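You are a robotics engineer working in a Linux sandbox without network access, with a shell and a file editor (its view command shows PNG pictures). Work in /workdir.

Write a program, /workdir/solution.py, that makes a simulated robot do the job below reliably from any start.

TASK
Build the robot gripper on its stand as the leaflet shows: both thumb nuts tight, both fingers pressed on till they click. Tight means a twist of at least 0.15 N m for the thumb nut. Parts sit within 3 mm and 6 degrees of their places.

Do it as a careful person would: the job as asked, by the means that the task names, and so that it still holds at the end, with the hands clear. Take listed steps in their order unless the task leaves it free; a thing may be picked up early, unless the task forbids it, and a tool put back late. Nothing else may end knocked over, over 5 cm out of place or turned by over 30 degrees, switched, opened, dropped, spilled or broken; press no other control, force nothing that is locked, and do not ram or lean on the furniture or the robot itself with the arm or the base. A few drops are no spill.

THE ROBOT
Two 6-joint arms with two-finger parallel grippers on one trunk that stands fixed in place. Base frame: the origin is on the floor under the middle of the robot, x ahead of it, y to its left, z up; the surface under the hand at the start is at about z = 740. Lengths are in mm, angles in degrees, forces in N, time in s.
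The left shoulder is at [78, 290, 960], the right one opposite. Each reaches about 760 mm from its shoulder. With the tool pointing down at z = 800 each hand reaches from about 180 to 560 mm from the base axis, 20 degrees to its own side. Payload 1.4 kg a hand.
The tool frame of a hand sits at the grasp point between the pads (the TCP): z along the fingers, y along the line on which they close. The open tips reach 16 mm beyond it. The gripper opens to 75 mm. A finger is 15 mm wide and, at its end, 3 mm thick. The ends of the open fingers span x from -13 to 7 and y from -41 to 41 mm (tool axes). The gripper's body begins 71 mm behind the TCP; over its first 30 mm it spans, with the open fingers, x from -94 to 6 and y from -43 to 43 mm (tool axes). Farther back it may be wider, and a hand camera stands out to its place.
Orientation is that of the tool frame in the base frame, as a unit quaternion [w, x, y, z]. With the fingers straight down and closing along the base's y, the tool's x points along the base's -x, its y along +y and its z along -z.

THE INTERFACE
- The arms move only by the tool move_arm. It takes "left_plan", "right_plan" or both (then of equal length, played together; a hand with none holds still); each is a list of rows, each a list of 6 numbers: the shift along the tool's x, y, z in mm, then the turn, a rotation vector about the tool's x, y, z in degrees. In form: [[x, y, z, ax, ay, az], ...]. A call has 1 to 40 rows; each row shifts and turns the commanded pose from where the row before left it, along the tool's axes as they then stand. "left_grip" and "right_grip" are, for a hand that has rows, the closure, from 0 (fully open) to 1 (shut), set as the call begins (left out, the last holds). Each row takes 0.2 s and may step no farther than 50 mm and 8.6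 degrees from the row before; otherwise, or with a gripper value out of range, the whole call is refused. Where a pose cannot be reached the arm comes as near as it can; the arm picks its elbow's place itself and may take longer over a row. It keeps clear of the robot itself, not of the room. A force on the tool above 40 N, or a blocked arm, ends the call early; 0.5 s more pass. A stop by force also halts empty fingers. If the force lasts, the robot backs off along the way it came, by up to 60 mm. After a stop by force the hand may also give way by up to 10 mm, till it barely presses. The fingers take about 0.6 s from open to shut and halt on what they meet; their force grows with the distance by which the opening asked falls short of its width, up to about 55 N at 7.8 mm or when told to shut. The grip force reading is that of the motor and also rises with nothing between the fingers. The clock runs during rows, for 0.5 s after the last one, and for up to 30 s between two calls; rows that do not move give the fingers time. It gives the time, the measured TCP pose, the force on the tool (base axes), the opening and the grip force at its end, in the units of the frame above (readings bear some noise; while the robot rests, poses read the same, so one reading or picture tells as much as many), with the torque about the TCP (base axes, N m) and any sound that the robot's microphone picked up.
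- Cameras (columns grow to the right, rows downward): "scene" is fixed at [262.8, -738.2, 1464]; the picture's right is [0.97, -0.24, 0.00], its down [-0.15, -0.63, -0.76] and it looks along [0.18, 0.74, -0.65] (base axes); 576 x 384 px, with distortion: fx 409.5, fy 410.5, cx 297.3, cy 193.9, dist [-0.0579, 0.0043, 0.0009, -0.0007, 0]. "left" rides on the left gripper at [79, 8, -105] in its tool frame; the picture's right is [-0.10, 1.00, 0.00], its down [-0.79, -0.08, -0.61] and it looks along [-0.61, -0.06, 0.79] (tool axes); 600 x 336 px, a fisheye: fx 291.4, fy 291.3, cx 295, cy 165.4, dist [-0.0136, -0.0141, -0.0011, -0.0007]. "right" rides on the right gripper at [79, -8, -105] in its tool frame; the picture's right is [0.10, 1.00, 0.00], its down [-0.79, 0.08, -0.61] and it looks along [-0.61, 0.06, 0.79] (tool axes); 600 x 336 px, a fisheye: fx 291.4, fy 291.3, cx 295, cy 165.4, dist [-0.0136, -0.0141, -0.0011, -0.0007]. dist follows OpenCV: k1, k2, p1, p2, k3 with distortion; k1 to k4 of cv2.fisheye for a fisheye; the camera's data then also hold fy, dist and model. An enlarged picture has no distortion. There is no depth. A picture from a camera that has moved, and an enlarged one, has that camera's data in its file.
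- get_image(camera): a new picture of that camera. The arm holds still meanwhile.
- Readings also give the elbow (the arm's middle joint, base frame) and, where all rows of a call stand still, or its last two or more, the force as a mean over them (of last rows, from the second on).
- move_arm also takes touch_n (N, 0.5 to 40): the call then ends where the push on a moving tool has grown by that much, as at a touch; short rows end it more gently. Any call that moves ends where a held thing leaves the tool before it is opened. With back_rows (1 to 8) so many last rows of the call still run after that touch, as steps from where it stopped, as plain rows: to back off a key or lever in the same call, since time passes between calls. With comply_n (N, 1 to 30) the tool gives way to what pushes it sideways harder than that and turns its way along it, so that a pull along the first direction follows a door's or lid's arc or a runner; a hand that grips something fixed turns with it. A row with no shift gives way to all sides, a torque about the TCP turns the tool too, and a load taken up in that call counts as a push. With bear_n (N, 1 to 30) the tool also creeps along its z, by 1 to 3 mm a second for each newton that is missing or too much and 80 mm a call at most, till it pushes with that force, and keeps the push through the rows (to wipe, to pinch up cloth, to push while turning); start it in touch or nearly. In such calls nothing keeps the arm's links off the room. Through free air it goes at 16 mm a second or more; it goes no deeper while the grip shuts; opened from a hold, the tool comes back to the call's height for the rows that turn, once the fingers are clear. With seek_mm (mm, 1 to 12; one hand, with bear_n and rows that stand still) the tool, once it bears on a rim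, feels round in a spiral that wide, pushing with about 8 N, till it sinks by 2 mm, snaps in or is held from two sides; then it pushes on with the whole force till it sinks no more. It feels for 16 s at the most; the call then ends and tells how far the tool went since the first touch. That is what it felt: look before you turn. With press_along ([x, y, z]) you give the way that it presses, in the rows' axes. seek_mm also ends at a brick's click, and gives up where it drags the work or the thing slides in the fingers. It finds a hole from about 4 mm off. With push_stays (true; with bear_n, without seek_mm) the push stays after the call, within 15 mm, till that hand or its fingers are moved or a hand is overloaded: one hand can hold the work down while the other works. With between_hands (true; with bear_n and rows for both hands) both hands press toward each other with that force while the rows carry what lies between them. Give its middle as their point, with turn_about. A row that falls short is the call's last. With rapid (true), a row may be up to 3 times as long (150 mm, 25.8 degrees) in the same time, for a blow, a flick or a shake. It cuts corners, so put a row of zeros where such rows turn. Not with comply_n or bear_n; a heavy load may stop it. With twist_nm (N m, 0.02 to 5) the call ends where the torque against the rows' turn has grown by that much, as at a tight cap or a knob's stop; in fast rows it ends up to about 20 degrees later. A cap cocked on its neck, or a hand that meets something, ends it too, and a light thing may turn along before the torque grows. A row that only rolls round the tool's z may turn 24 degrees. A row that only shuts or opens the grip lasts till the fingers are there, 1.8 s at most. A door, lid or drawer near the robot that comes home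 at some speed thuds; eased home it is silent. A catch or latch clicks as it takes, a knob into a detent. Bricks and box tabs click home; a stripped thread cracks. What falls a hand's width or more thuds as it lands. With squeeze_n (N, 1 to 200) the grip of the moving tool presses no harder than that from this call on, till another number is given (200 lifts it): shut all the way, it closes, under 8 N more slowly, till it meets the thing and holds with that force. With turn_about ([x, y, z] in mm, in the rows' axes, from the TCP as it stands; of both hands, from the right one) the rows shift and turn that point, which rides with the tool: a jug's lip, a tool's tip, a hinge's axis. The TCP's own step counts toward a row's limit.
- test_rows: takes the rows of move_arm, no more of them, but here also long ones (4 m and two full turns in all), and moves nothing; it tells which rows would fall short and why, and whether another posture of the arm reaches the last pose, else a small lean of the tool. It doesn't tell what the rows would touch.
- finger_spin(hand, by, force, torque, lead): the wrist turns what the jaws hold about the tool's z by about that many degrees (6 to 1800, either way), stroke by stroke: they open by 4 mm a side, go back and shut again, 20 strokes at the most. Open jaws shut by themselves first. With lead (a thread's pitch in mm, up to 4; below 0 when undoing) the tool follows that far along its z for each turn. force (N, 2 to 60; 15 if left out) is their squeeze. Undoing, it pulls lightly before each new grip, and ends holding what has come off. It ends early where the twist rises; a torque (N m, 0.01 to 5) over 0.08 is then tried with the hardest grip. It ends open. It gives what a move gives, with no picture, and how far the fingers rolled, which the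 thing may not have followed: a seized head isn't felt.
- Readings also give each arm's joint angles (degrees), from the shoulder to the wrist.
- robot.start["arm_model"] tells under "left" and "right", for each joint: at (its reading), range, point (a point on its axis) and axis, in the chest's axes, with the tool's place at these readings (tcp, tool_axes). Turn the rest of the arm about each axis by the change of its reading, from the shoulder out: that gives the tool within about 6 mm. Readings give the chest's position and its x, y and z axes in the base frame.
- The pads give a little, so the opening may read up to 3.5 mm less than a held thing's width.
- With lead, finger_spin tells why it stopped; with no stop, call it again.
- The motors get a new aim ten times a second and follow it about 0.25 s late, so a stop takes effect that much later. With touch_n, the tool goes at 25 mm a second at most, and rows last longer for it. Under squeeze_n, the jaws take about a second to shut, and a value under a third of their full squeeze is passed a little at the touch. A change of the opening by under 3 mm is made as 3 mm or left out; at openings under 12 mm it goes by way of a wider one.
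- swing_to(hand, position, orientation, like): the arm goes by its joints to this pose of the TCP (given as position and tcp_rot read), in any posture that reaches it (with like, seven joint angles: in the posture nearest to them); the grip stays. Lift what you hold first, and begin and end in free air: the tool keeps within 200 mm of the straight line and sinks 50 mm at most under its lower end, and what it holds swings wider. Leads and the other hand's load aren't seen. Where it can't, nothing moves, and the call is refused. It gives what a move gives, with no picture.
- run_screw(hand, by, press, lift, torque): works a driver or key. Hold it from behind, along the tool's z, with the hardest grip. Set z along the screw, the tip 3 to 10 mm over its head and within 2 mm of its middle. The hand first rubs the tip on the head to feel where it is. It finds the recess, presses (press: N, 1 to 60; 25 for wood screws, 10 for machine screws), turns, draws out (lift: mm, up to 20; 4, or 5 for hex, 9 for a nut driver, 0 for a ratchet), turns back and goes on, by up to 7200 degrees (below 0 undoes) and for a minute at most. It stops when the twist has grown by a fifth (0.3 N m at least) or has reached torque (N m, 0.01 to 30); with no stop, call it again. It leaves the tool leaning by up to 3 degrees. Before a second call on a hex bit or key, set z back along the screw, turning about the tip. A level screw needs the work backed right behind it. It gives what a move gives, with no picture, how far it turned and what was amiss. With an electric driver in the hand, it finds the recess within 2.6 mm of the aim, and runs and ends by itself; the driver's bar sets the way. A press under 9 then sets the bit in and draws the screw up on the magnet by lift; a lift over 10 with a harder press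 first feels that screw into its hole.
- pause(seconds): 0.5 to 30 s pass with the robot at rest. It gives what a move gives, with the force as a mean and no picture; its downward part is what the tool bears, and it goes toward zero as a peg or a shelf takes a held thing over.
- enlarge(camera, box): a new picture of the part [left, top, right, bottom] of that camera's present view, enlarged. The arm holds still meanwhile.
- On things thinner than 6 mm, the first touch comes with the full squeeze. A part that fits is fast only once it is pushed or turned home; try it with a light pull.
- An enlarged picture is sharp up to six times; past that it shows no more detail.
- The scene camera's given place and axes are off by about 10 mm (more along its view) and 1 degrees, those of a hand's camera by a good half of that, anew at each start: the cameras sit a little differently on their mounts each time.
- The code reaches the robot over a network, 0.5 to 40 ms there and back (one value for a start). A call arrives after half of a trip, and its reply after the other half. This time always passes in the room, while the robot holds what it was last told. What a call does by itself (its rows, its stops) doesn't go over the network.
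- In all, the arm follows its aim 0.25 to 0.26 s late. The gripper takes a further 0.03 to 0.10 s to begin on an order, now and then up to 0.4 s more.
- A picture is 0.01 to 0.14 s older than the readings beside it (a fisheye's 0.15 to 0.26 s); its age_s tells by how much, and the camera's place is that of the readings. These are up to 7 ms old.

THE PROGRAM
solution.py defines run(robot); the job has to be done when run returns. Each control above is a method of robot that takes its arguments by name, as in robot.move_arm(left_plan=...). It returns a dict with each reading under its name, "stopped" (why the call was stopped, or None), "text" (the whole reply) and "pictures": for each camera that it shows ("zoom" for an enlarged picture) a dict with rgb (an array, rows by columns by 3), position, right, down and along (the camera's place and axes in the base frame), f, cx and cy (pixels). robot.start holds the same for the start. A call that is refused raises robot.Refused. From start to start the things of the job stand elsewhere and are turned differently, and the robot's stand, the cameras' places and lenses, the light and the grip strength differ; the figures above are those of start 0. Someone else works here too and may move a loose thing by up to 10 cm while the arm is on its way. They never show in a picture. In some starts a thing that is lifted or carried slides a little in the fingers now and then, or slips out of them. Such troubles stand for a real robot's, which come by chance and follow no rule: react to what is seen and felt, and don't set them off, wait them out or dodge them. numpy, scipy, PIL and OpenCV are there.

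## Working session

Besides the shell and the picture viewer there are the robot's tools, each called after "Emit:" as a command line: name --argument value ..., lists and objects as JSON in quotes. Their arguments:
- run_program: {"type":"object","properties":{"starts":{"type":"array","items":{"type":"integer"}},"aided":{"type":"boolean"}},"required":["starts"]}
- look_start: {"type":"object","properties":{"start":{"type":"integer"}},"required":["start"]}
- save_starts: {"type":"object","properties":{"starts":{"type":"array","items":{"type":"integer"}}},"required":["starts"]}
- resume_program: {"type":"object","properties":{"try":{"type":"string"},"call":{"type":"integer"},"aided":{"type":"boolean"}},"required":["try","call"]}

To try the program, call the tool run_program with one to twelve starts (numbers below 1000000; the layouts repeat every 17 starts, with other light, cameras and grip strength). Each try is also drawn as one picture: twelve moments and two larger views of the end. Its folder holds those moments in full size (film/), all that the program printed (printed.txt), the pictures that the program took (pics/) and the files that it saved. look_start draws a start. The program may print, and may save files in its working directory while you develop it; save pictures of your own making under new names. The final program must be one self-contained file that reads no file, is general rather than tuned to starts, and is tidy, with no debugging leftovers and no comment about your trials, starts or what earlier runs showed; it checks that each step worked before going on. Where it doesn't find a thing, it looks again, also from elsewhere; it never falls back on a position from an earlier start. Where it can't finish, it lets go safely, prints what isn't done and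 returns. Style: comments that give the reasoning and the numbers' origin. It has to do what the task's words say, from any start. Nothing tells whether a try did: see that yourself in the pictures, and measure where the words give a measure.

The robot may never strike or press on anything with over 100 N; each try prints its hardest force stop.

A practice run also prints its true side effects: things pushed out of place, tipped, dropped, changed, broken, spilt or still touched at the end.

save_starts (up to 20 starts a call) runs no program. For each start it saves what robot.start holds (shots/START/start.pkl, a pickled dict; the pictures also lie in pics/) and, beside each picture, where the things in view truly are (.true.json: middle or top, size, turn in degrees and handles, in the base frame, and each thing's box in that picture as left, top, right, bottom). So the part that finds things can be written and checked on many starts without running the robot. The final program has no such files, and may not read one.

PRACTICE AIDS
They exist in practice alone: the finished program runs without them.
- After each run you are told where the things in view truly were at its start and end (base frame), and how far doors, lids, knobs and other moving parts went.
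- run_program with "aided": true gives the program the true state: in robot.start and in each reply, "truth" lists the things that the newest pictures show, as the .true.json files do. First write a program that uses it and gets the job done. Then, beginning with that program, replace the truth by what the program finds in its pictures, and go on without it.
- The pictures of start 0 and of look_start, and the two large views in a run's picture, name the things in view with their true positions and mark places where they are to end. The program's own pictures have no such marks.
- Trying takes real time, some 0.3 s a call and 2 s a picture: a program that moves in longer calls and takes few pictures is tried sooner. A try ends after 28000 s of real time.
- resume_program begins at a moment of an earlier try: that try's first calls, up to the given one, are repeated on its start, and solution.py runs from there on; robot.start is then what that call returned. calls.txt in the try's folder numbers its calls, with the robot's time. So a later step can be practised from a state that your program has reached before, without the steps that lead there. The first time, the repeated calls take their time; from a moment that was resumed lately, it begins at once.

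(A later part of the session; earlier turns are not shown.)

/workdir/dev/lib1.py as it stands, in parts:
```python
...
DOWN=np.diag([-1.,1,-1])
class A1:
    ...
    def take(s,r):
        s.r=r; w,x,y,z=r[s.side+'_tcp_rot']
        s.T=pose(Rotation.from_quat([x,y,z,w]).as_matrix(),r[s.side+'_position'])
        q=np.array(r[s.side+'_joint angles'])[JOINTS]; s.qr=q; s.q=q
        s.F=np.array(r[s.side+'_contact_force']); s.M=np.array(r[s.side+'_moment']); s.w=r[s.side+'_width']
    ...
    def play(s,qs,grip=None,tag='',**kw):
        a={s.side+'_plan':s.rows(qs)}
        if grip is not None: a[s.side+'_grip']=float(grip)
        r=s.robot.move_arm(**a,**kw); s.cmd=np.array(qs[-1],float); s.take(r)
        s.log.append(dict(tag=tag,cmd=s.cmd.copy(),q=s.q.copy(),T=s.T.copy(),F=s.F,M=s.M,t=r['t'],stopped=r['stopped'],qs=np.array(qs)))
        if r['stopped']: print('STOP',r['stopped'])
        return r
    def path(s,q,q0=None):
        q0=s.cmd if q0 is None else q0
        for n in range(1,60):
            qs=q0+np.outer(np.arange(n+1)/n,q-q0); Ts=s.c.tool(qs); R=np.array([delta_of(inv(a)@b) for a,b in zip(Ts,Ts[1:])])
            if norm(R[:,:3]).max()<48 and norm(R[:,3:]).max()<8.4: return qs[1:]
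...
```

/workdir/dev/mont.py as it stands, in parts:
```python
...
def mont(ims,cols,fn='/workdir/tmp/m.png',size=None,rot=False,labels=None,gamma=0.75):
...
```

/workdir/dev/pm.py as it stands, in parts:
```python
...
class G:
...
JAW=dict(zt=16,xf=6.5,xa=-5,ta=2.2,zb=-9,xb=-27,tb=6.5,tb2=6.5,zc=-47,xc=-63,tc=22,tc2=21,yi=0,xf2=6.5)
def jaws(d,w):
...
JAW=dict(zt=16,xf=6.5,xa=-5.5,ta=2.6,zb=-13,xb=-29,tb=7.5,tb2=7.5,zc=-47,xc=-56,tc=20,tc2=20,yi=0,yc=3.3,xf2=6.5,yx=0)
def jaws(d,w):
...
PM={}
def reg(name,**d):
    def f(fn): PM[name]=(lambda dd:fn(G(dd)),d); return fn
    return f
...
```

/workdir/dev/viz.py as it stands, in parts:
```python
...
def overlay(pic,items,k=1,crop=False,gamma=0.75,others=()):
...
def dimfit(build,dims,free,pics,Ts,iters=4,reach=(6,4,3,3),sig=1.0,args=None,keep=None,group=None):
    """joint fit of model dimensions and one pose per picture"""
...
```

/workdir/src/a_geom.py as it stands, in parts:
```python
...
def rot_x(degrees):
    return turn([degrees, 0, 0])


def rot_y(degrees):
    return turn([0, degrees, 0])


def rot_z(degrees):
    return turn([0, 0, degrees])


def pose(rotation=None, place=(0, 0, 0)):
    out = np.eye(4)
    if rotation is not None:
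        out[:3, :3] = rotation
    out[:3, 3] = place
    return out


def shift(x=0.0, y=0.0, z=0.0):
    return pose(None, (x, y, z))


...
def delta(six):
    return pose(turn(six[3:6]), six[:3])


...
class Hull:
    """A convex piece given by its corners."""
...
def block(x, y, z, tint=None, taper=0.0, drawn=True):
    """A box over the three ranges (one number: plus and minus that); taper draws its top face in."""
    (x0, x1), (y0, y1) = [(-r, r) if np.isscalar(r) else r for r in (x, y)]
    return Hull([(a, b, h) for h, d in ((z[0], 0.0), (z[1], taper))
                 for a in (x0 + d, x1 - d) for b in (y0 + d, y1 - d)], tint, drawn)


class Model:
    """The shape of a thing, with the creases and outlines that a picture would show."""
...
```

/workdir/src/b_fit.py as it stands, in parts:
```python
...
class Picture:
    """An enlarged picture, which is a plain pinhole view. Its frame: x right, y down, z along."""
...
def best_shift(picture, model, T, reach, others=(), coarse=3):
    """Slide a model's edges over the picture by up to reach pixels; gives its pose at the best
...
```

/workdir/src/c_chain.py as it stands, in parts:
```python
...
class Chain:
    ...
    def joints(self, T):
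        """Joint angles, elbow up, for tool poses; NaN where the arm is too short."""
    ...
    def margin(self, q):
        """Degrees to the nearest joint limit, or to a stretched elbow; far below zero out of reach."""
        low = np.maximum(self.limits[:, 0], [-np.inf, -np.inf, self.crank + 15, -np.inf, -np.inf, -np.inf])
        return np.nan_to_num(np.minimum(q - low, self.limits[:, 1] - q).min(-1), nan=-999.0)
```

```bash
cd /workdir && cat >> dev/pm.py <<'E'
@reg('rack',a=41,y0=-6,y1=4,h=10,p0=-12,p1=2,py0=-6,py1=3,z1=22,q0=-10,q1=0,qy0=-5.5,qy1=2.5,z2=32.5,tp=1.2)
def _(g): return Model([block(g.a,(g.y0,g.y1),(0,g.h),'steel'),block((g.p0,g.p1),(g.py0,g.py1),(g.h,g.z1),'steel'),block((g.q0,g.q1),(g.qy0,g.qy1),(g.z1,g.z2),'steel'),block((g.q0,g.q1),(g.qy0,g.qy1),(g.z2,34),'steel',g.tp)])
@reg('finger',a=9,b=18,zg=15,zf=20,ba=5,b0=-1,b1=16,zt=64.5,tp=1.2,sa=5.5,s0=-14,s1=-5)
def _(g): return Model([block(g.a,g.b,(0,g.zf),'orange'),block(g.ba,(g.b0,g.b1),(g.zf,g.zt),'orange'),block(g.ba,(g.b0,g.b1),(g.zt,66),'orange',g.tp)],[block(g.sa,(g.s0,g.s1),(0,13))])
@reg('holder',x0=-22,x1=73,b=26,h=6,sa=7,sb=23,sh=16,mu=51,mo=12.5,mh=16,t=1.2,bw=17,bt=42,ct=4,cw=9,c0=18,c1=36,mw=7,mt=64.5,tp=1.2)
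def _(g): return Model([block((g.x0,g.x1),g.b,(0,g.h),'wood'),block(g.sa,g.sb,(g.h,g.sh),'wood'),block((g.mu-g.mo,g.mu+g.mo),g.mo,(g.h,g.mh),'wood'),block(g.t,g.bw,(6,g.bt),'green'),block(g.ct,g.cw,(g.c0,g.c1),'black'),
   block((g.mu-g.mw,g.mu+g.mw),g.mw,(6,g.mt),'steel'),block((g.mu-g.mw,g.mu+g.mw),g.mw,(g.mt,66),'steel',g.tp)])
E
cat > tmp/g2.py <<'E'
import sys; sys.path.insert(0,'dev')
from pm import *
sh=pickle.load(open('runs/006_start10/shots.pkl','rb'))
def acquire(p,m,W):
    T0=inv(p.told)@W; best=None
    for dy in(-4,0,4):
      for k in (0.96,1,1.04):
        T1=T0@pose(rot_z(dy)); T1=pose(None,T1[:3,3]*(k-1))@T1
        T,s=best_shift(p,m,T1,p.f*0.13,coarse=4)
        if best is None or s>best[1]: best=T,s
    T=best[0]; f=fit([(p,m,None)],lambda v:[T@delta(v)],[8]*3+[3]*3,reaches=(20,14,10,6)); return T@delta(f.values),f.share
ims=[]
for name,I,fixed in [('motor',[3,7],['r']),('capacitor',[18,22],['r']),('shell',[29],['a']),('deck',[30,31],['a']),('cover',[13,15],['a']),('nut',[5,6,10,12],['h']),('pinion',[19,23],['h']),('pad',[4,8,9,14,16,17],['b']),('rack',[20,24,25],['a'])]:
    b,d=PM[name]; m=b(d); P=[];Ts=[]
    for i in I:
        t=sh[i][0]; p=Picture(sh[i][1]); W=pose(rot_z(t['yaw']),(*t['centre'][:2],t['foot_top_z'][0]))
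        T,s=acquire(p,m,W)
        if name=='rack':
            T2,s2=acquire(p,m,W@pose(rot_z(180))); print(s,s2)
            if s2>s: T=T2
        P.append(p);Ts.append(T)
    print(name,end=': ')
    d,Ts=dimfit(b,d,[k for k in d if k not in fixed],P,Ts,iters=7,reach=(16,12,8,6,4,3),sig=2)
    ims+=[overlay(p,[(b(d),T)],crop=400,gamma=0.5)[::-1,::-1] for p,T in list(zip(P,Ts))[:3]]
mont(ims,5,gamma=1)
E
python tmp/g2.py
```

```text
motor: zb=30.74(0.21) zt=42.45(0.25) sr=3.00(0.06) zs=58.34(0.32) st=2.30(2.00)
capacitor: h=29.20(0.41) ri=6.48(0.05)
shell: b=27.27(0.11) h=47.68(1.04) ai=68.57(1.69) bi=23.69(1.20)
deck: b=27.91(0.08) h=16.49(0.27) f=6.18(0.25) bi=24.65(0.08) c0=24.11(0.12) c1=72.03(0.12) cw=10.89(0.06) ch=16.68(0.29) hu=61.14(0.19) hr=3.50(0.12) cr=4.94(0.16)
cover: b=27.73(0.13) h=5.63(0.12) hu=61.02(0.16) hr=3.59(0.11) cr=8.37(0.12) s0=0.97(0.21) s1=51.07(0.18) t0=13.16(0.10) t1=23.59(0.14)
nut: r=10.94(0.08) z=7.10(0.12) rn=7.02(0.12) ri=3.27(0.06)
pinion: r=10.16(0.14) z=9.99(0.14) rn=6.36(0.09) ri=3.05(0.07)
pad: a=7.96(0.04) h=25.96(0.13)
0.5476239057904397 0.4641273847537855
0.5866270402698464 0.505495802921164
0.40965802977580373 0.39613975273661955
rack: y0=-6.94(0.55) y1=5.45(0.57) h=10.34(0.13) p0=-14.88(0.21) p1=3.10(0.25) py0=-5.06(0.55) py1=2.53(0.56) z1=22.04(0.20) q0=-13.67(0.28) q1=0.57(0.34) qy0=-5.52(0.54) qy1=1.66(0.55) z2=33.99(0.61) tp=0.32(0.54)
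```

View /workdir/tmp/m.png

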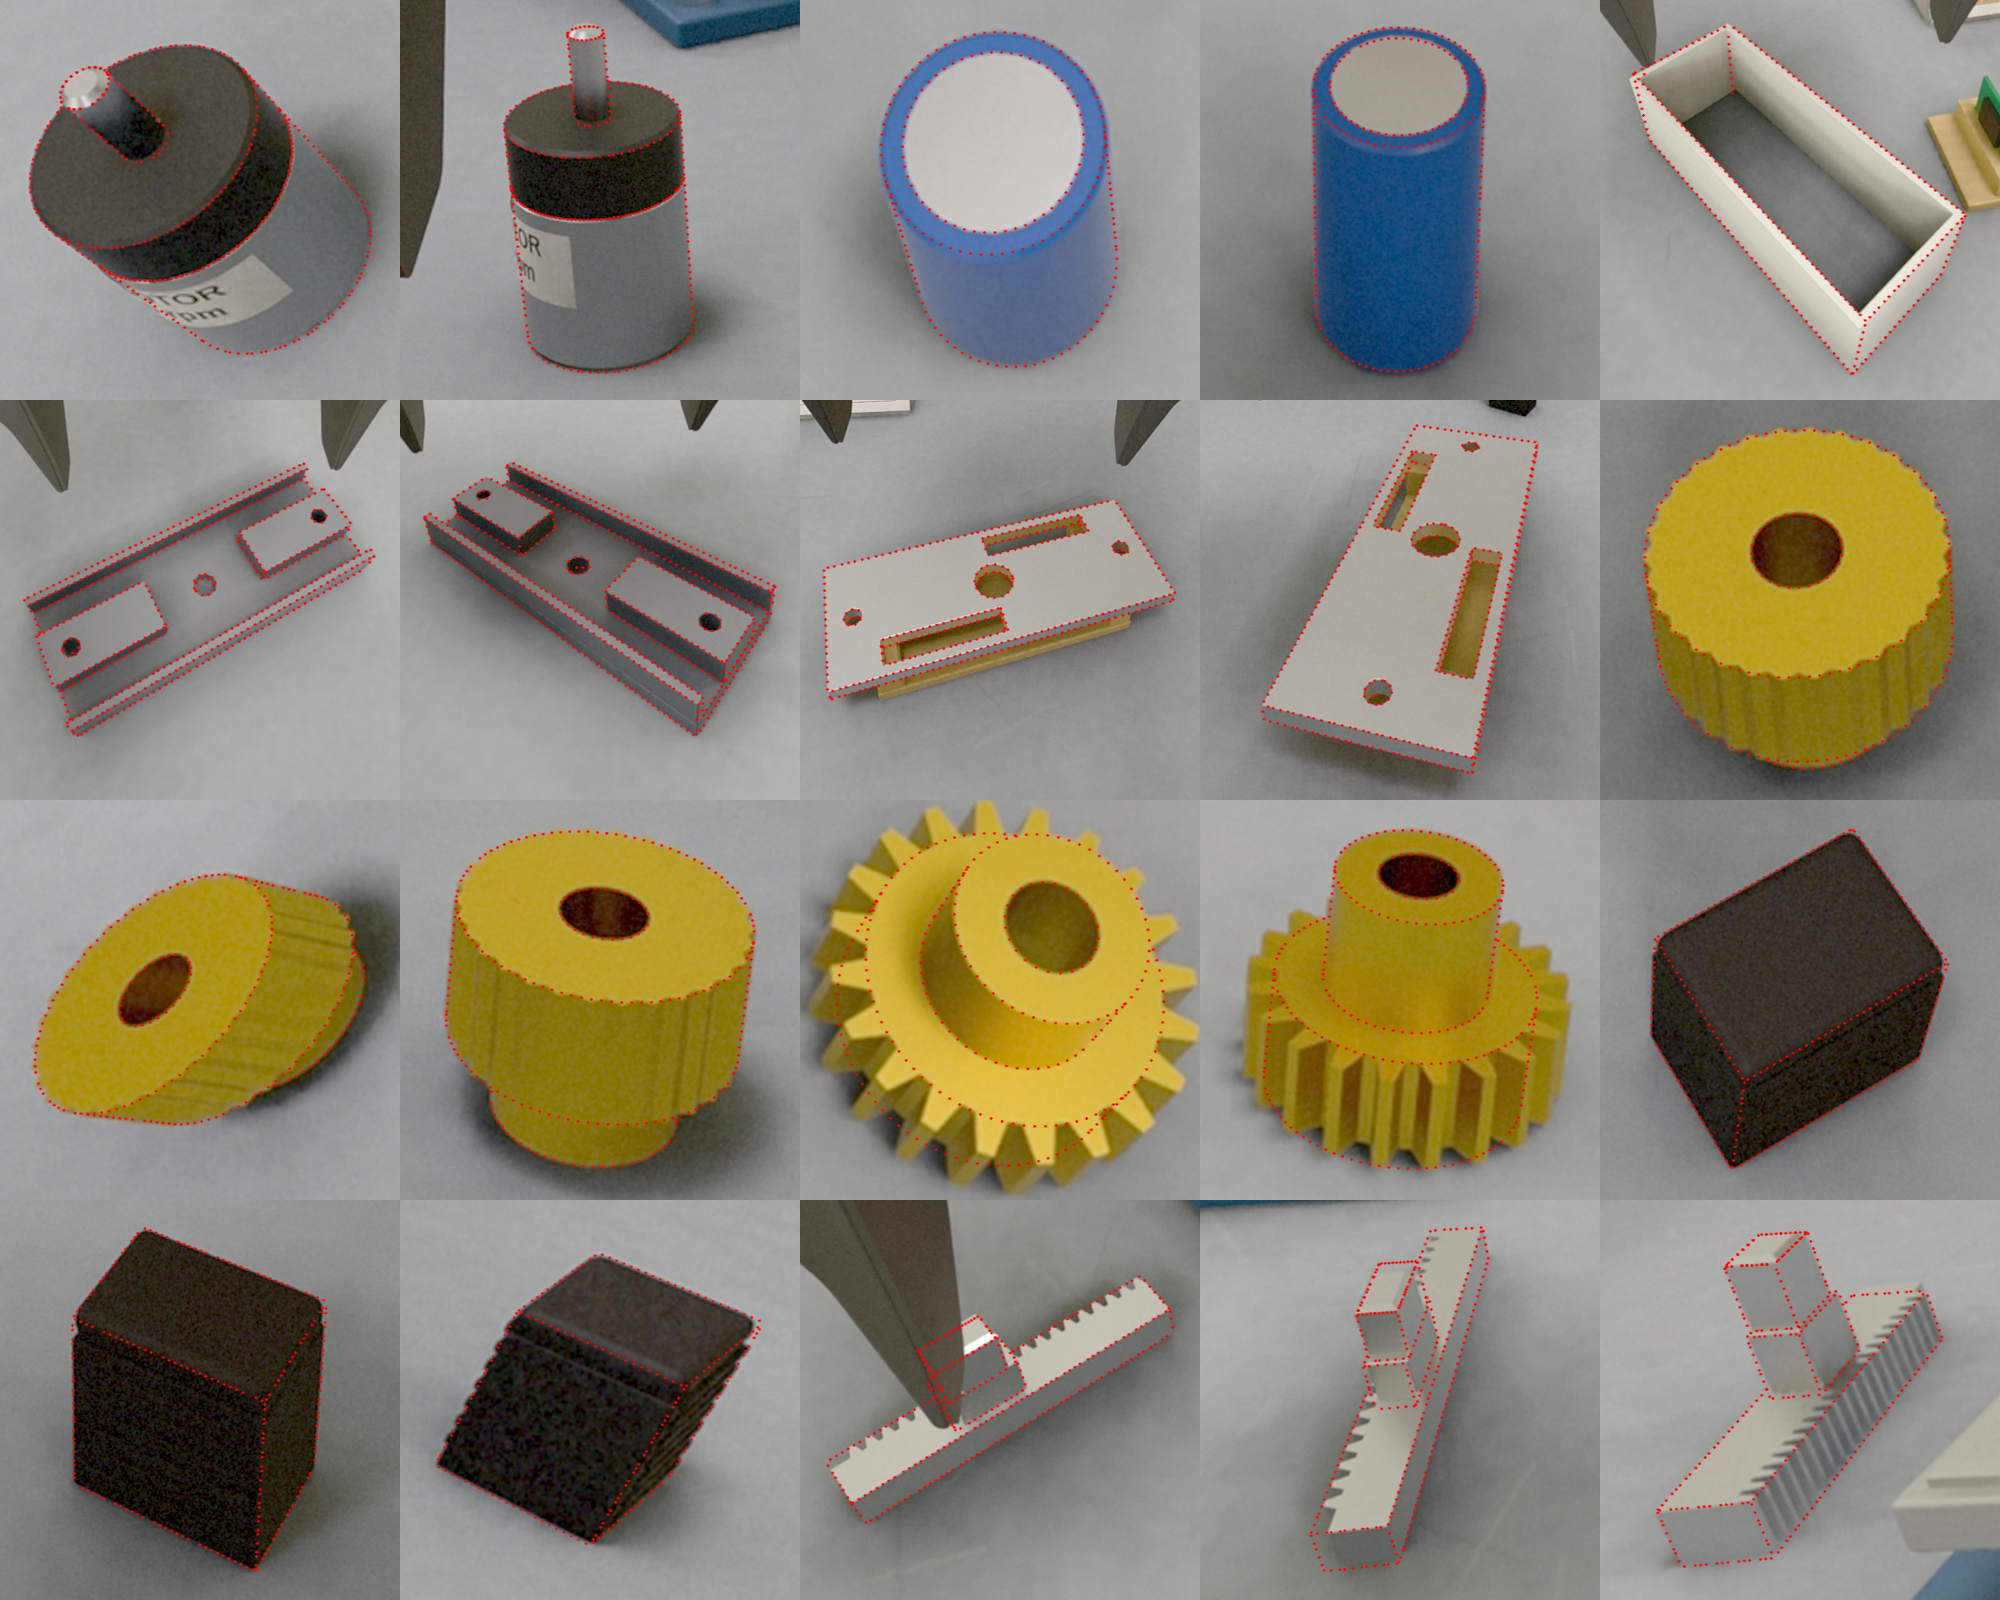

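```bash
cd /workdir && cat > tmp/g3.py <<'E'
import sys; sys.path.insert(0,'dev')
from pm import *
sh=pickle.load(open('runs/006_start10/shots.pkl','rb'))
def acquire(p,m,Ws,reach=0.15):
    best=[]
    for W in Ws:
      for k in (0.95,1,1.05):
        T1=inv(p.told)@W; T1=pose(None,T1[:3,3]*(k-1))@T1
        T,s=best_shift(p,m,T1,p.f*reach,coarse=5); best.append((s,T))
    best.sort(key=lambda a:-a[0]); out=[]
    for s,T in best[:5]:
        f=fit([(p,m,None)],lambda v:[T@delta(v)],[8]*3+[3]*3,reaches=(24,14,10,6)); out.append((f.share,T@delta(f.values)))
    s,T=max(out,key=lambda a:a[0]); print(round(s,2),end=' '); return T
ims=[]
b,d=PM['finger']; m=b(d); P=[];Ts=[]
for i in (11,21,26):
    p=Picture(sh[i][1]); c=np.array(sh[i][0]['centre'],float); c[2]=748
    Ws=[pose(rot_z(y)@rot_y(s*96),c)@shift(0,0,-33) for y in range(0,360,8) for s in(-1,1)]
    P.append(p);Ts.append(acquire(p,m,Ws))
d,Ts=dimfit(b,d,[k for k in d if k not in('b','zg')],P,Ts,iters=7,reach=(20,14,8,6,4,3),sig=2)
ims+=[overlay(p,[(b(d),T)],crop=500,gamma=0.5)[::-1,::-1] for p,T in zip(P,Ts)]
b,d=PM['holder']; m=b(d); P=[];Ts=[]
for i in (27,28):
    p=Picture(sh[i][1]); P.append(p);Ts.append(acquire(p,m,[pose(rot_z(-87+e),(549,171,740)) for e in(-4,0,4)]))
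d,Ts=dimfit(b,d,[k for k in d if k not in('mu',)],P,Ts,iters=8,reach=(20,14,12,8,6,4,3),sig=3)
ims+=[overlay(p,[(b(d),T)],crop=500,gamma=0.5)[::-1,::-1] for p,T in zip(P,Ts)]
b,d=PM['shell']; m=b(d)
p=Picture(sh[29][1]); T=acquire(p,m,[pose(rot_z(34+e),(542,272,740)) for e in(-4,0,4)])
d,Ts=dimfit(b,d,['ai','bi'],[p],[T],iters=4,reach=(8,6,4,3),sig=1)
ims+=[overlay(p,[(b(d),Ts[0])],crop=500,gamma=1.2)[::-1,::-1]]
mont(ims,3,gamma=1)
E
python tmp/g3.py
```

```text
0.58 0.55 0.67 a=8.85(0.06) zf=17.97(0.13) ba=4.56(0.09) b0=0.57(0.15) b1=16.60(0.12) zt=65.59(0.36) tp=0.85(0.94) sa=6.33(0.12) s0=-14.50(0.13) s1=-5.80(0.13)
0.58 0.61 x0=-20.35(0.16) x1=70.51(0.27) b=26.20(0.08) h=5.03(0.13) sa=6.76(0.14) sb=24.33(0.12) sh=17.47(0.20) mo=13.11(0.08) mh=17.75(0.21) t=1.05(0.07) bw=17.13(0.13) bt=41.60(0.24) ct=3.93(0.10) cw=8.99(0.13) c0=21.38(0.30) c1=36.12(0.30) mw=7.02(0.06) mt=65.63(0.20) tp=-0.21(0.15)
0.89 ai=69.03(0.89) bi=24.96(0.63)
```

View /workdir/tmp/m.png

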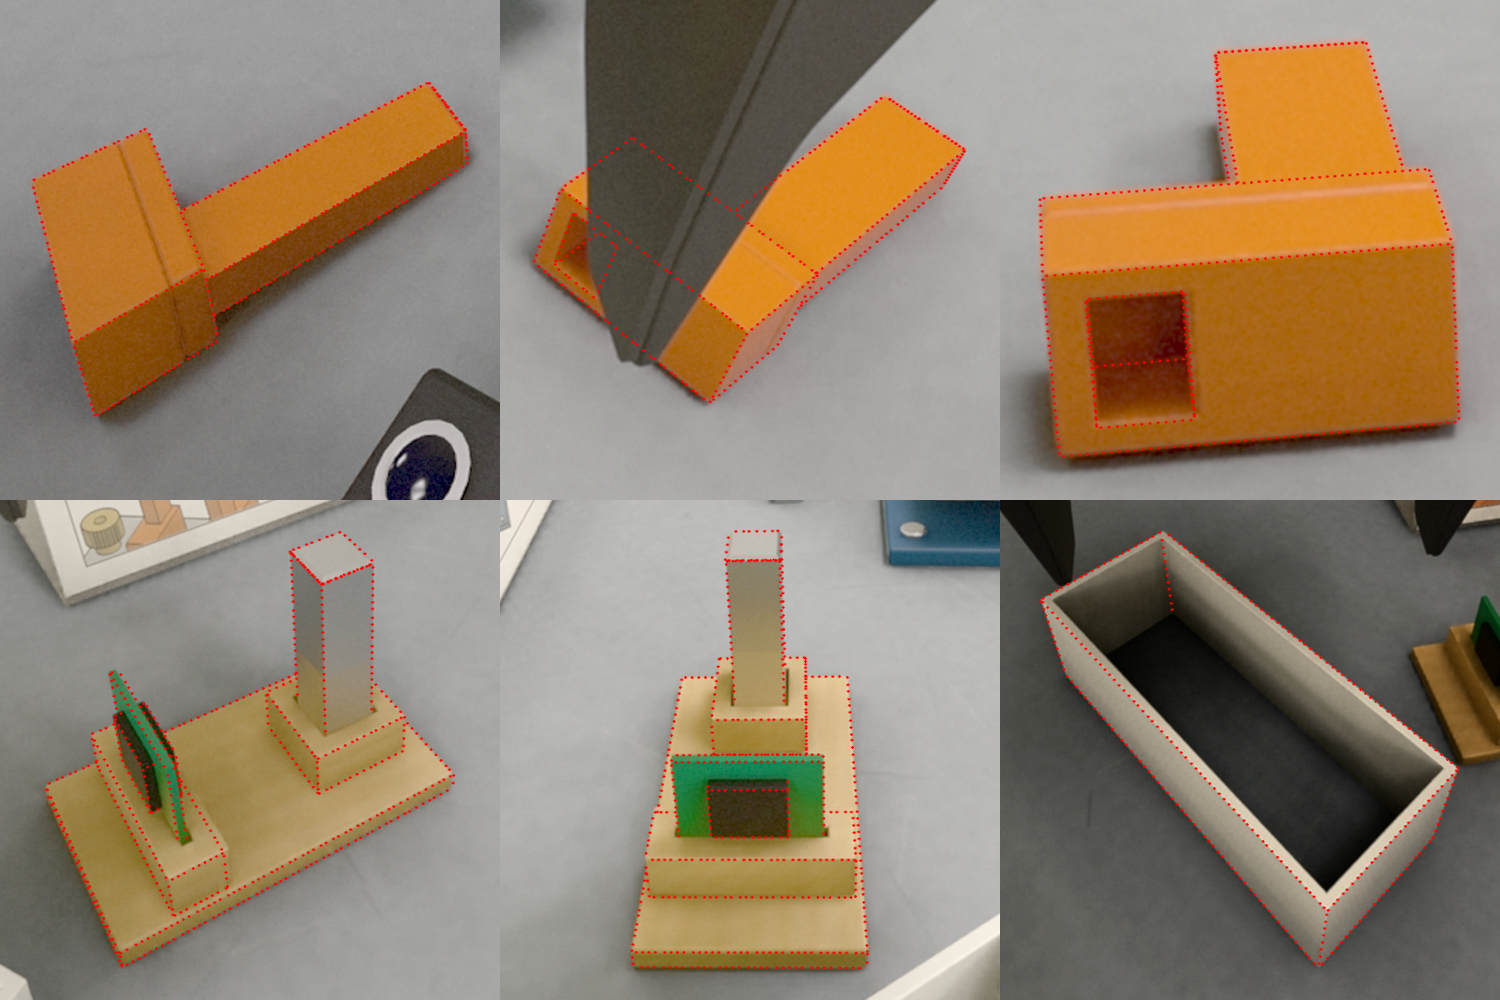

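```bash
cd /workdir && python - <<'E'
import sys; sys.path.insert(0,'dev')
from pm import *
ims=[pickle.load(open(f'shots/{s}/start.pkl','rb'))['pictures']['left' if s%2 else 'right']['rgb'] for s in range(16)]
mont(ims,4,size=450,rot=True,labels=list(range(16)),gamma=1)
E
```

```text
(no output)
```

View /workdir/tmp/m.png

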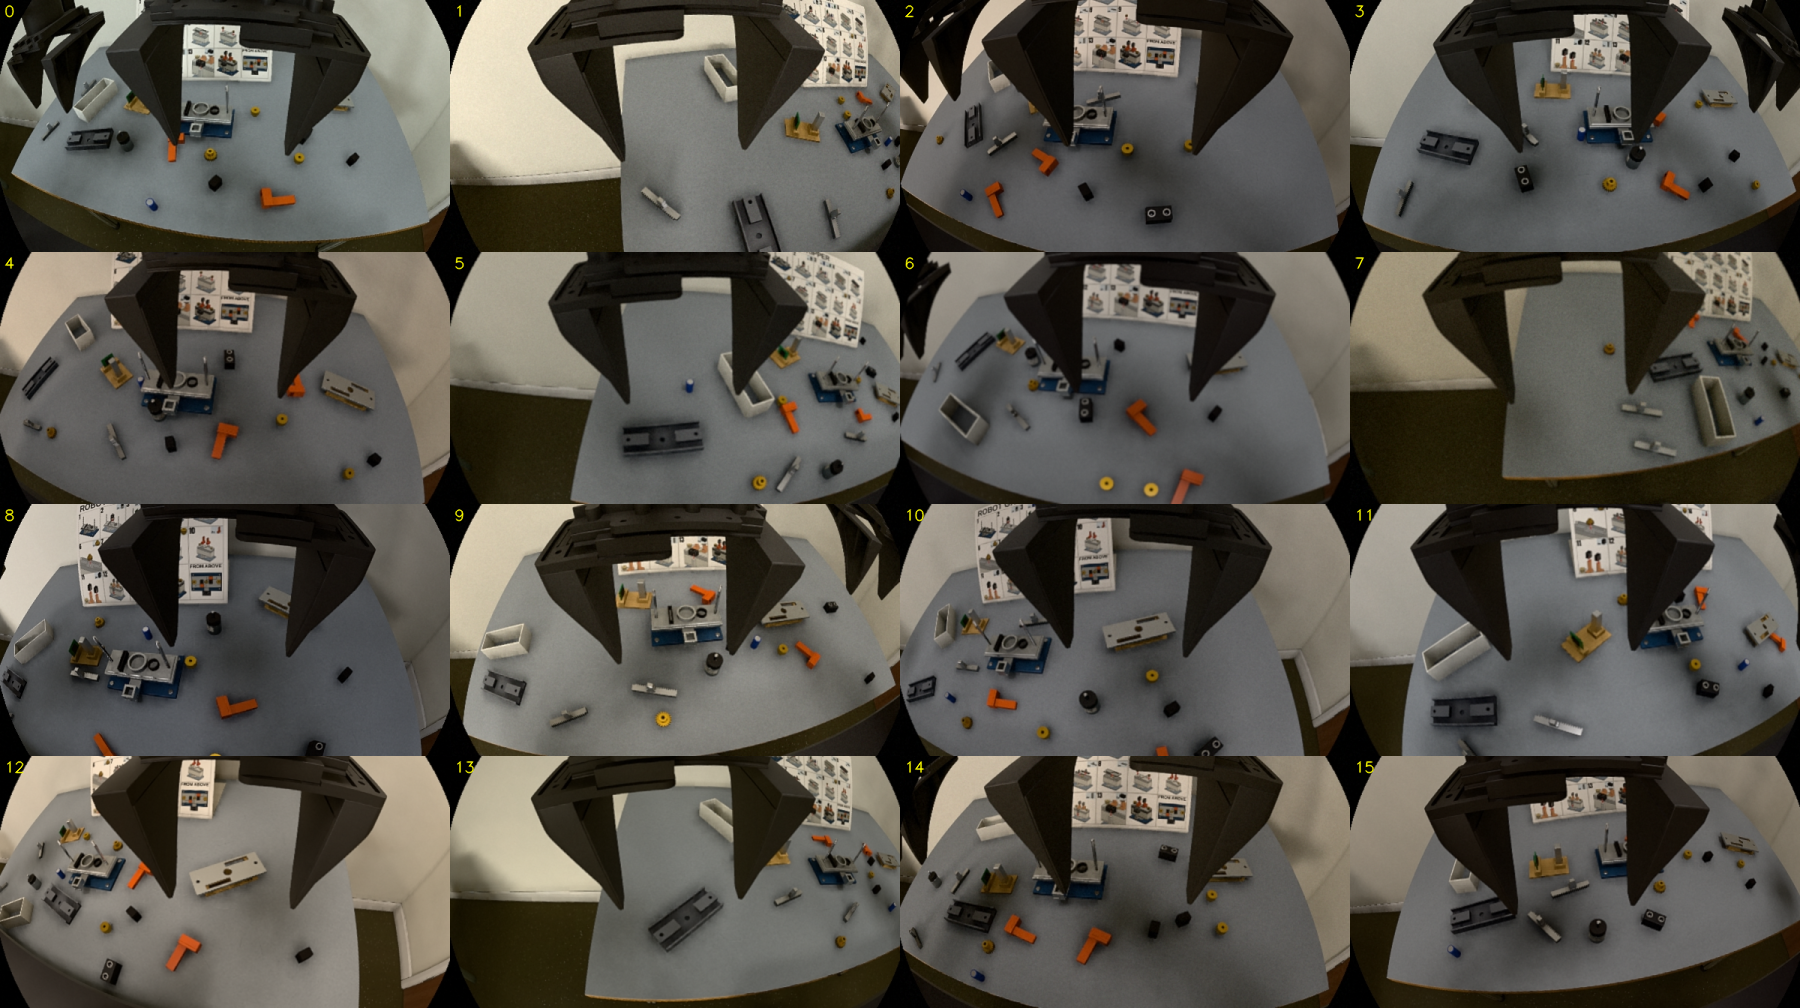

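```bash
cd /workdir && cat > tmp/g4.py <<'E'
import sys; sys.path.insert(0,'dev')
from pm import *
sh=pickle.load(open('runs/008_start10/shots.pkl','rb'))
def body(w):
    P=[]
    for s in(-1,1):
        y0,y1=sorted((s*(w/2+4),s*(w/2+23)))
        P+=[Hull([(x,y,z) for y in (y0,y1) for x,z in((6.5,-47),(-61,-47),(6.5,-71),(-84,-71))])]
    P+=[block((-84,-4),48,(-90,-62)),Hull([(-44+29*np.cos(a),29*np.sin(a),z) for a in np.arange(12)*np.pi/6 for z in(-200,-90)]),block((72,98),(-21,5),(-126,-100))]
    return Model(P)
ims=[]
for i in (0,1,2,5,6,9):
    x=sh[i]; p=Picture(x['z']); m=jaws(JAW,x['w']); T,s=best_shift(p,m,inv(p.told)@x['TR'],p.f*0.1)
    f=fit([(p,m,None)],lambda v:[T@delta(v)],[10]*3+[2]*3,reaches=(14,10,7,4)); T=T@delta(f.values); print(f.share)
    ims.append(overlay(p,[(m,T),(body(x['w']),T)],gamma=0.5)[::-1,::-1])
mont(ims,3,gamma=1)
E
python tmp/g4.py
```

```text
0.5890507034843078
0.5595260160726995
0.6765199247687688
0.4338704508308448
0.6223613161820362
0.43543635781363915
```

View /workdir/tmp/m.png

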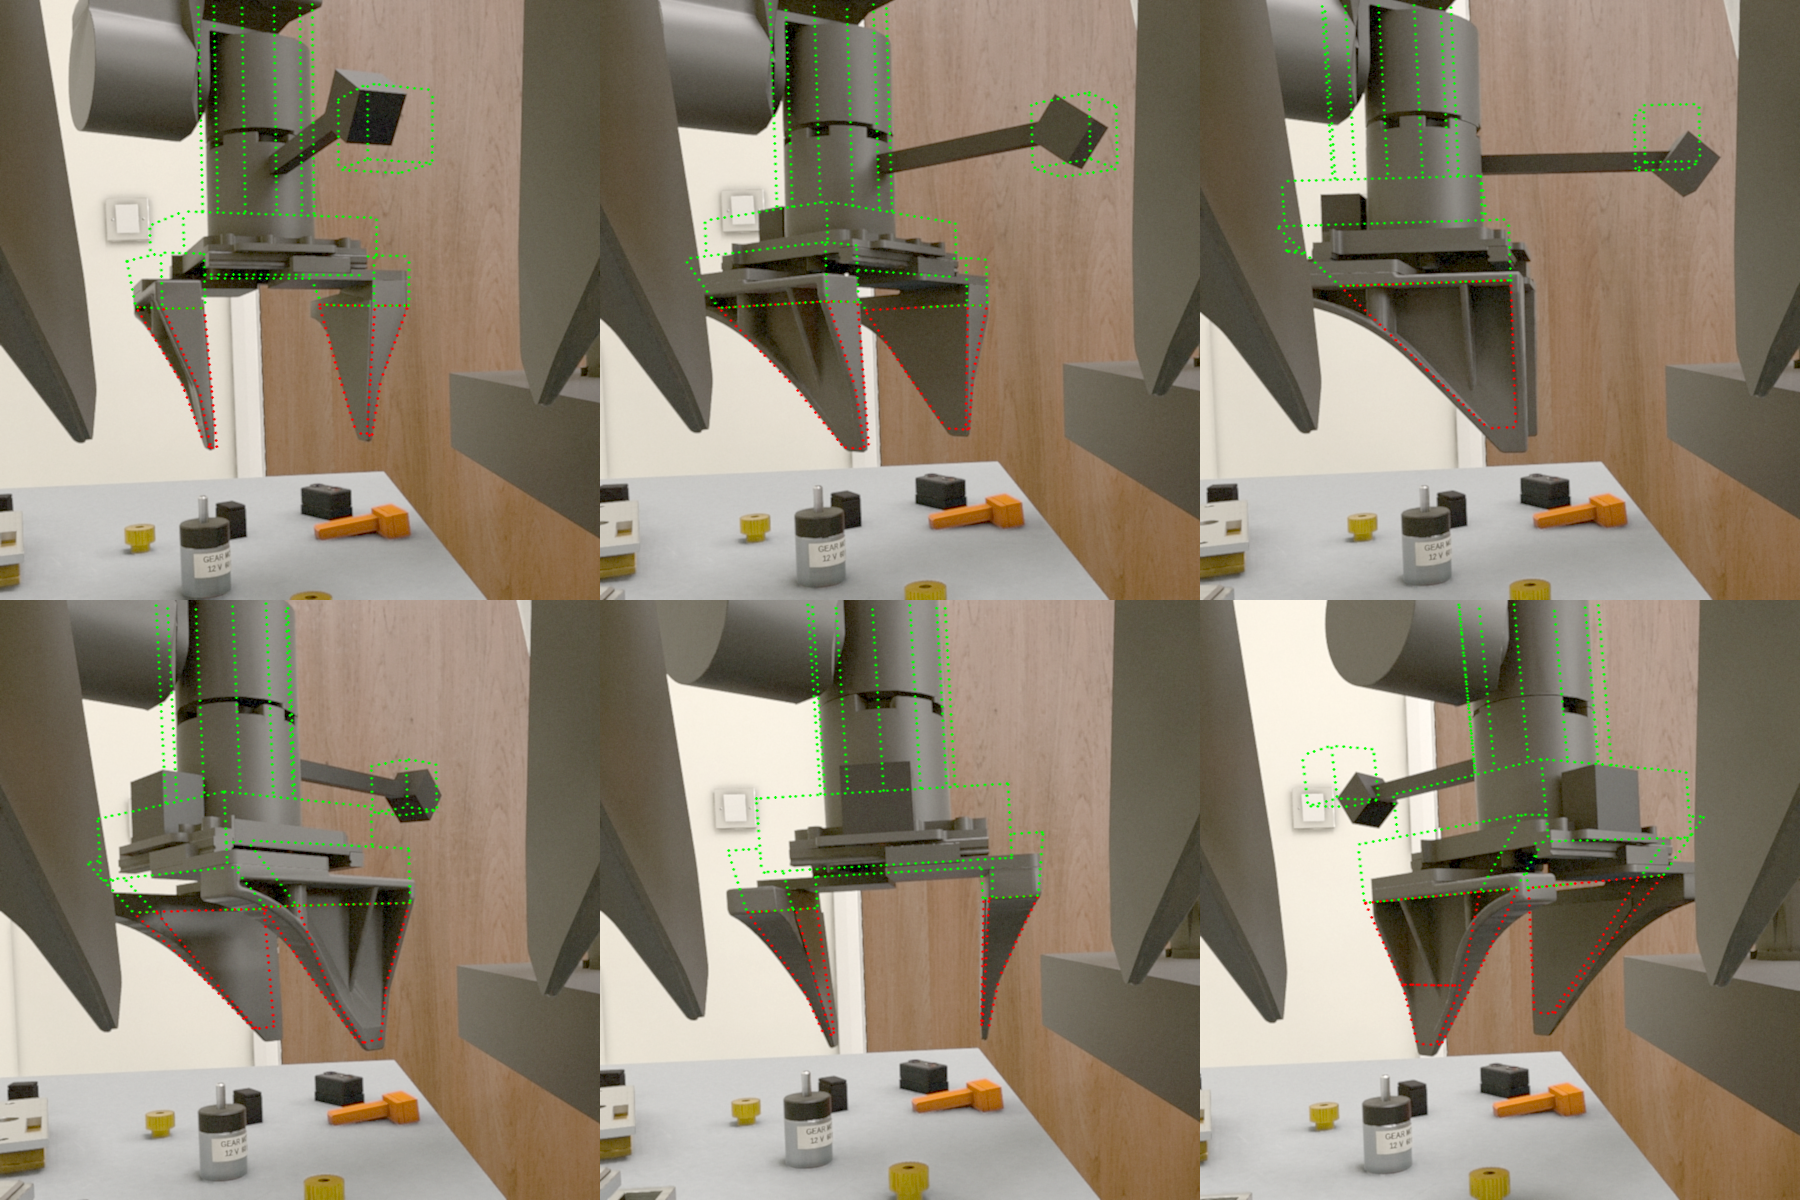

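```bash
cd /workdir && cat > solution.py <<'E'
import sys; sys.path.insert(0,'/workdir/dev')
from lib1 import *
def run(robot):
    rng=np.random.default_rng(0); logs={}
    arms=[A1(robot,s) for s in('left','right')]
    def swing(a,T):
        q=a.c.joints(T); x,y,z,w=Rotation.from_matrix(T[:3,:3]).as_quat(); t0=a.r['t']
        r=robot.swing_to(hand=a.side,position=[float(v) for v in T[:3,3]],orientation=[w,x,y,z],like=[float(v) for v in np.insert(q,2,0)])
        a.take(r); a.cmd=q; print('swing',round(r['t']-t0,1),q-a.q,r['stopped'])
    for a in arms: swing(a,pose(DOWN,(300,-380*a.c.sign,1000)))
    t0=time.time()
    for a in arms:
        sg=-a.c.sign; n=0
        while n<16:
            az=rng.uniform(-45,10)*sg; r=rng.uniform(250,580); T=pose(rot_z(az)@rot_y(-rng.uniform(0,40))@rot_x(rng.uniform(-20,20))@rot_z(rng.uniform(-90,90))@DOWN,(60+r*np.cos(np.radians(az)),sg*300+r*np.sin(np.radians(az)),rng.uniform(930,980)))
            q=a.c.joints(T)
            if a.c.margin(q)<5 or T[0,3]>560: continue
            n+=1; s=rng.choice([-1,1],6)
            for d in (s,-s):
                pre=q-d*np.array([1.8,3.6,3,2.6,2.6,2.2]); a.play(np.vstack([a.path(pre),pre,pre+np.outer([.3,.55,.75,.9,1,1],q-pre)]),tag=d)
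        swing(a,pose(DOWN,(300,380*sg,1000))); logs[a.side]=a.log
    print(time.time()-t0,a.r['t'])
    r=robot.enlarge(camera='left',box=[0,0,600,336]); r=robot.enlarge(camera='left',box=[100,0,500,150])
    pickle.dump(logs,open('log.pkl','wb'))
E
```

```text
(no output)
```

Emit:
run_program --starts '[10,3,7]'

```text
start 10: the program ran to its end; ended at 199 s after 70 calls; force stops 0; side effects: none; picture: runs/011_start10/film.png
truly, at the start (base frame, mm): gear motor middle [358.0, -232.0, 769.0], turned -120.0 degrees; driver board middle [549.0, 171.0, 764.0], turned -87.0 degrees; capacitor middle [326.0, 110.0, 755.0], turned -106.0 degrees; gripper shell middle [542.0, 272.0, 763.0], turned 34.0 degrees; guide deck middle [321.0, 278.0, 748.0], turned 111.0 degrees; brass pinion middle [282.0, 39.0, 750.0], turned -92.0 degrees; slotted cover middle [519.0, -314.0, 761.0], turned -73.0 degrees; toothed rack middle [416.0, 99.0, 757.0], turned -89.0 degrees; finger pad middle [350.0, -371.0, 753.0], turned 30.0 degrees; toothed rack middle [557.0, -59.0, 757.0], turned 98.0 degrees; finger pad middle [554.0, -453.0, 753.0], turned -90.0 degrees; camera mast middle [551.0, 120.0, 776.0], turned -87.0 degrees; wrist camera middle [272.0, -429.0, 752.0], turned 126.0 degrees; thumb nut middle [414.0, -339.0, 749.0], turned -4.0 degrees; gripper finger middle [251.0, -350.0, 748.0], turned 13.0 degrees; thumb nut middle [297.0, -153.0, 749.0], turned -134.0 degrees
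truly, at the end (base frame, mm): gear motor middle [358.0, -232.0, 769.0], turned -120.0 degrees; driver board middle [549.0, 171.0, 764.0], turned -87.0 degrees; capacitor middle [326.0, 110.0, 755.0], turned -106.0 degrees; gripper shell middle [542.0, 272.0, 763.0], turned 34.0 degrees; guide deck middle [321.0, 278.0, 748.0], turned 111.0 degrees; brass pinion middle [282.0, 39.0, 750.0], turned -92.0 degrees; slotted cover middle [519.0, -314.0, 761.0], turned -73.0 degrees; toothed rack middle [416.0, 99.0, 757.0], turned -89.0 degrees; finger pad middle [350.0, -371.0, 753.0], turned 30.0 degrees; toothed rack middle [557.0, -59.0, 757.0], turned 98.0 degrees; finger pad middle [554.0, -453.0, 753.0], turned -90.0 degrees; camera mast middle [551.0, 120.0, 776.0], turned -87.0 degrees; wrist camera middle [272.0, -429.0, 752.0], turned 126.0 degrees; thumb nut middle [414.0, -339.0, 749.0], turned -4.0 degrees; gripper finger middle [251.0, -350.0, 748.0], turned 13.0 degrees; thumb nut middle [297.0, -153.0, 749.0], turned -134.0 degrees
swing 1.3 [ 0.36 -0.56  0.28 -0.32 -0.4   0.66] None
swing 2.2 [-0.14 -0.11  0.74 -0.73  0.2  -1.64] None
swing 1.3 [-0.14  0.84 -0.82  2.18 -1.8  -1.34] None
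swing 1.4 [-0.14  0.89 -1.16  2.57  0.6  -0.64] None
143.00391101837158 199.3

start 3: the program ran to its end; ended at 200 s after 70 calls; force stops 0; side effects: none; picture: runs/011_start3/film.png
truly, at the start (base frame, mm): gear motor middle [369.0, -59.0, 769.0], turned 110.0 degrees; driver board middle [584.0, 126.0, 764.0], turned -92.0 degrees; capacitor middle [434.0, 42.0, 755.0], turned 116.0 degrees; gripper shell middle [603.0, 268.0, 763.0], turned 163.0 degrees; guide deck middle [407.0, 335.0, 748.0], turned -100.0 degrees; brass pinion middle [323.0, -3.0, 750.0], turned -84.0 degrees; slotted cover middle [574.0, -423.0, 761.0], turned -86.0 degrees; toothed rack middle [276.0, 412.0, 757.0], turned 167.0 degrees; finger pad middle [358.0, -349.0, 753.0], turned 140.0 degrees; toothed rack middle [447.0, 161.0, 757.0], turned 41.0 degrees; finger pad middle [295.0, -214.0, 753.0], turned 109.0 degrees; camera mast middle [582.0, 75.0, 776.0], turned -92.0 degrees; wrist camera middle [336.0, 154.0, 752.0], turned 19.0 degrees; thumb nut middle [542.0, -313.0, 749.0], turned 29.0 degrees; gripper finger middle [304.0, -142.0, 748.0], turned -125.0 degrees; thumb nut middle [265.0, -392.0, 749.0], turned -136.0 degrees
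truly, at the end (base frame, mm): gear motor middle [369.0, -59.0, 769.0], turned 110.0 degrees; driver board middle [584.0, 126.0, 764.0], turned -92.0 degrees; capacitor middle [434.0, 42.0, 755.0], turned 116.0 degrees; gripper shell middle [603.0, 268.0, 763.0], turned 163.0 degrees; guide deck middle [407.0, 335.0, 748.0], turned -100.0 degrees; brass pinion middle [323.0, -3.0, 750.0], turned -84.0 degrees; slotted cover middle [574.0, -423.0, 761.0], turned -86.0 degrees; toothed rack middle [276.0, 412.0, 757.0], turned 167.0 degrees; finger pad middle [358.0, -349.0, 753.0], turned 140.0 degrees; toothed rack middle [447.0, 161.0, 757.0], turned 41.0 degrees; finger pad middle [295.0, -214.0, 753.0], turned 109.0 degrees; camera mast middle [582.0, 75.0, 776.0], turned -92.0 degrees; wrist camera middle [336.0, 154.0, 752.0], turned 19.0 degrees; thumb nut middle [542.0, -313.0, 749.0], turned 29.0 degrees; gripper finger middle [304.0, -142.0, 748.0], turned -125.0 degrees; thumb nut middle [265.0, -392.0, 749.0], turned -136.0 degrees
swing 1.4 [-0.13 -1.01  0.73  0.18  0.   -2.73] None
swing 2.6 [-0.14 -0.82  0.74 -0.02 -0.1  -2.64] None
swing 1.3 [-0.03  0.89 -1.17  2.48 -1.9  -1.43] None
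swing 1.3 [-0.14  0.98 -1.16  2.58  0.4  -0.54] None
147.51300287246704 199.5

start 7: the program ran to its end; ended at 198 s after 70 calls; force stops 0; side effects: none; picture: runs/011_start7/film.png
truly, at the start (base frame, mm): gear motor middle [409.0, -49.0, 769.0], turned 75.0 degrees; driver board middle [645.0, 164.0, 764.0], turned -98.0 degrees; capacitor middle [340.0, -70.0, 755.0], turned 151.0 degrees; gripper shell middle [384.0, 84.0, 763.0], turned 173.0 degrees; guide deck middle [516.0, 130.0, 748.0], turned 100.0 degrees; brass pinion middle [573.0, 282.0, 750.0], turned -136.0 degrees; slotted cover middle [540.0, -448.0, 761.0], turned -101.0 degrees; toothed rack middle [409.0, 242.0, 757.0], turned -105.0 degrees; finger pad middle [533.0, -247.0, 753.0], turned 33.0 degrees; toothed rack middle [328.0, 232.0, 757.0], turned -112.0 degrees; finger pad middle [598.0, -311.0, 753.0], turned 100.0 degrees; camera mast middle [638.0, 113.0, 776.0], turned -98.0 degrees; wrist camera middle [405.0, -281.0, 752.0], turned 81.0 degrees; thumb nut middle [526.0, -312.0, 749.0], turned -63.0 degrees; gripper finger middle [695.0, -13.0, 748.0], turned 156.0 degrees; thumb nut middle [463.0, -499.0, 749.0], turned -150.0 degrees
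truly, at the end (base frame, mm): gear motor middle [409.0, -49.0, 769.0], turned 75.0 degrees; driver board middle [645.0, 164.0, 764.0], turned -98.0 degrees; capacitor middle [340.0, -70.0, 755.0], turned 151.0 degrees; gripper shell middle [384.0, 84.0, 763.0], turned 173.0 degrees; guide deck middle [516.0, 130.0, 748.0], turned 100.0 degrees; brass pinion middle [573.0, 282.0, 750.0], turned -136.0 degrees; slotted cover middle [540.0, -448.0, 761.0], turned -101.0 degrees; toothed rack middle [409.0, 242.0, 757.0], turned -105.0 degrees; finger pad middle [533.0, -247.0, 753.0], turned 33.0 degrees; toothed rack middle [328.0, 232.0, 757.0], turned -112.0 degrees; finger pad middle [598.0, -311.0, 753.0], turned 100.0 degrees; camera mast middle [638.0, 113.0, 776.0], turned -98.0 degrees; wrist camera middle [405.0, -281.0, 752.0], turned 81.0 degrees; thumb nut middle [526.0, -312.0, 749.0], turned -63.0 degrees; gripper finger middle [695.0, -13.0, 748.0], turned 156.0 degrees; thumb nut middle [463.0, -499.0, 749.0], turned -150.0 degrees
swing 0.8 [ 0.57 -1.31  0.84 -0.83 -0.3   0.57] None
swing 1.8 [-0.03 -1.23  0.86 -0.62  0.   -2.43] None
swing 1.3 [-0.13  0.79 -0.96  2.07 -1.7  -1.53] None
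swing 1.4 [-0.03  0.97 -1.14  2.58  0.7  -0.63] None
140.3357810974121 198.1
```

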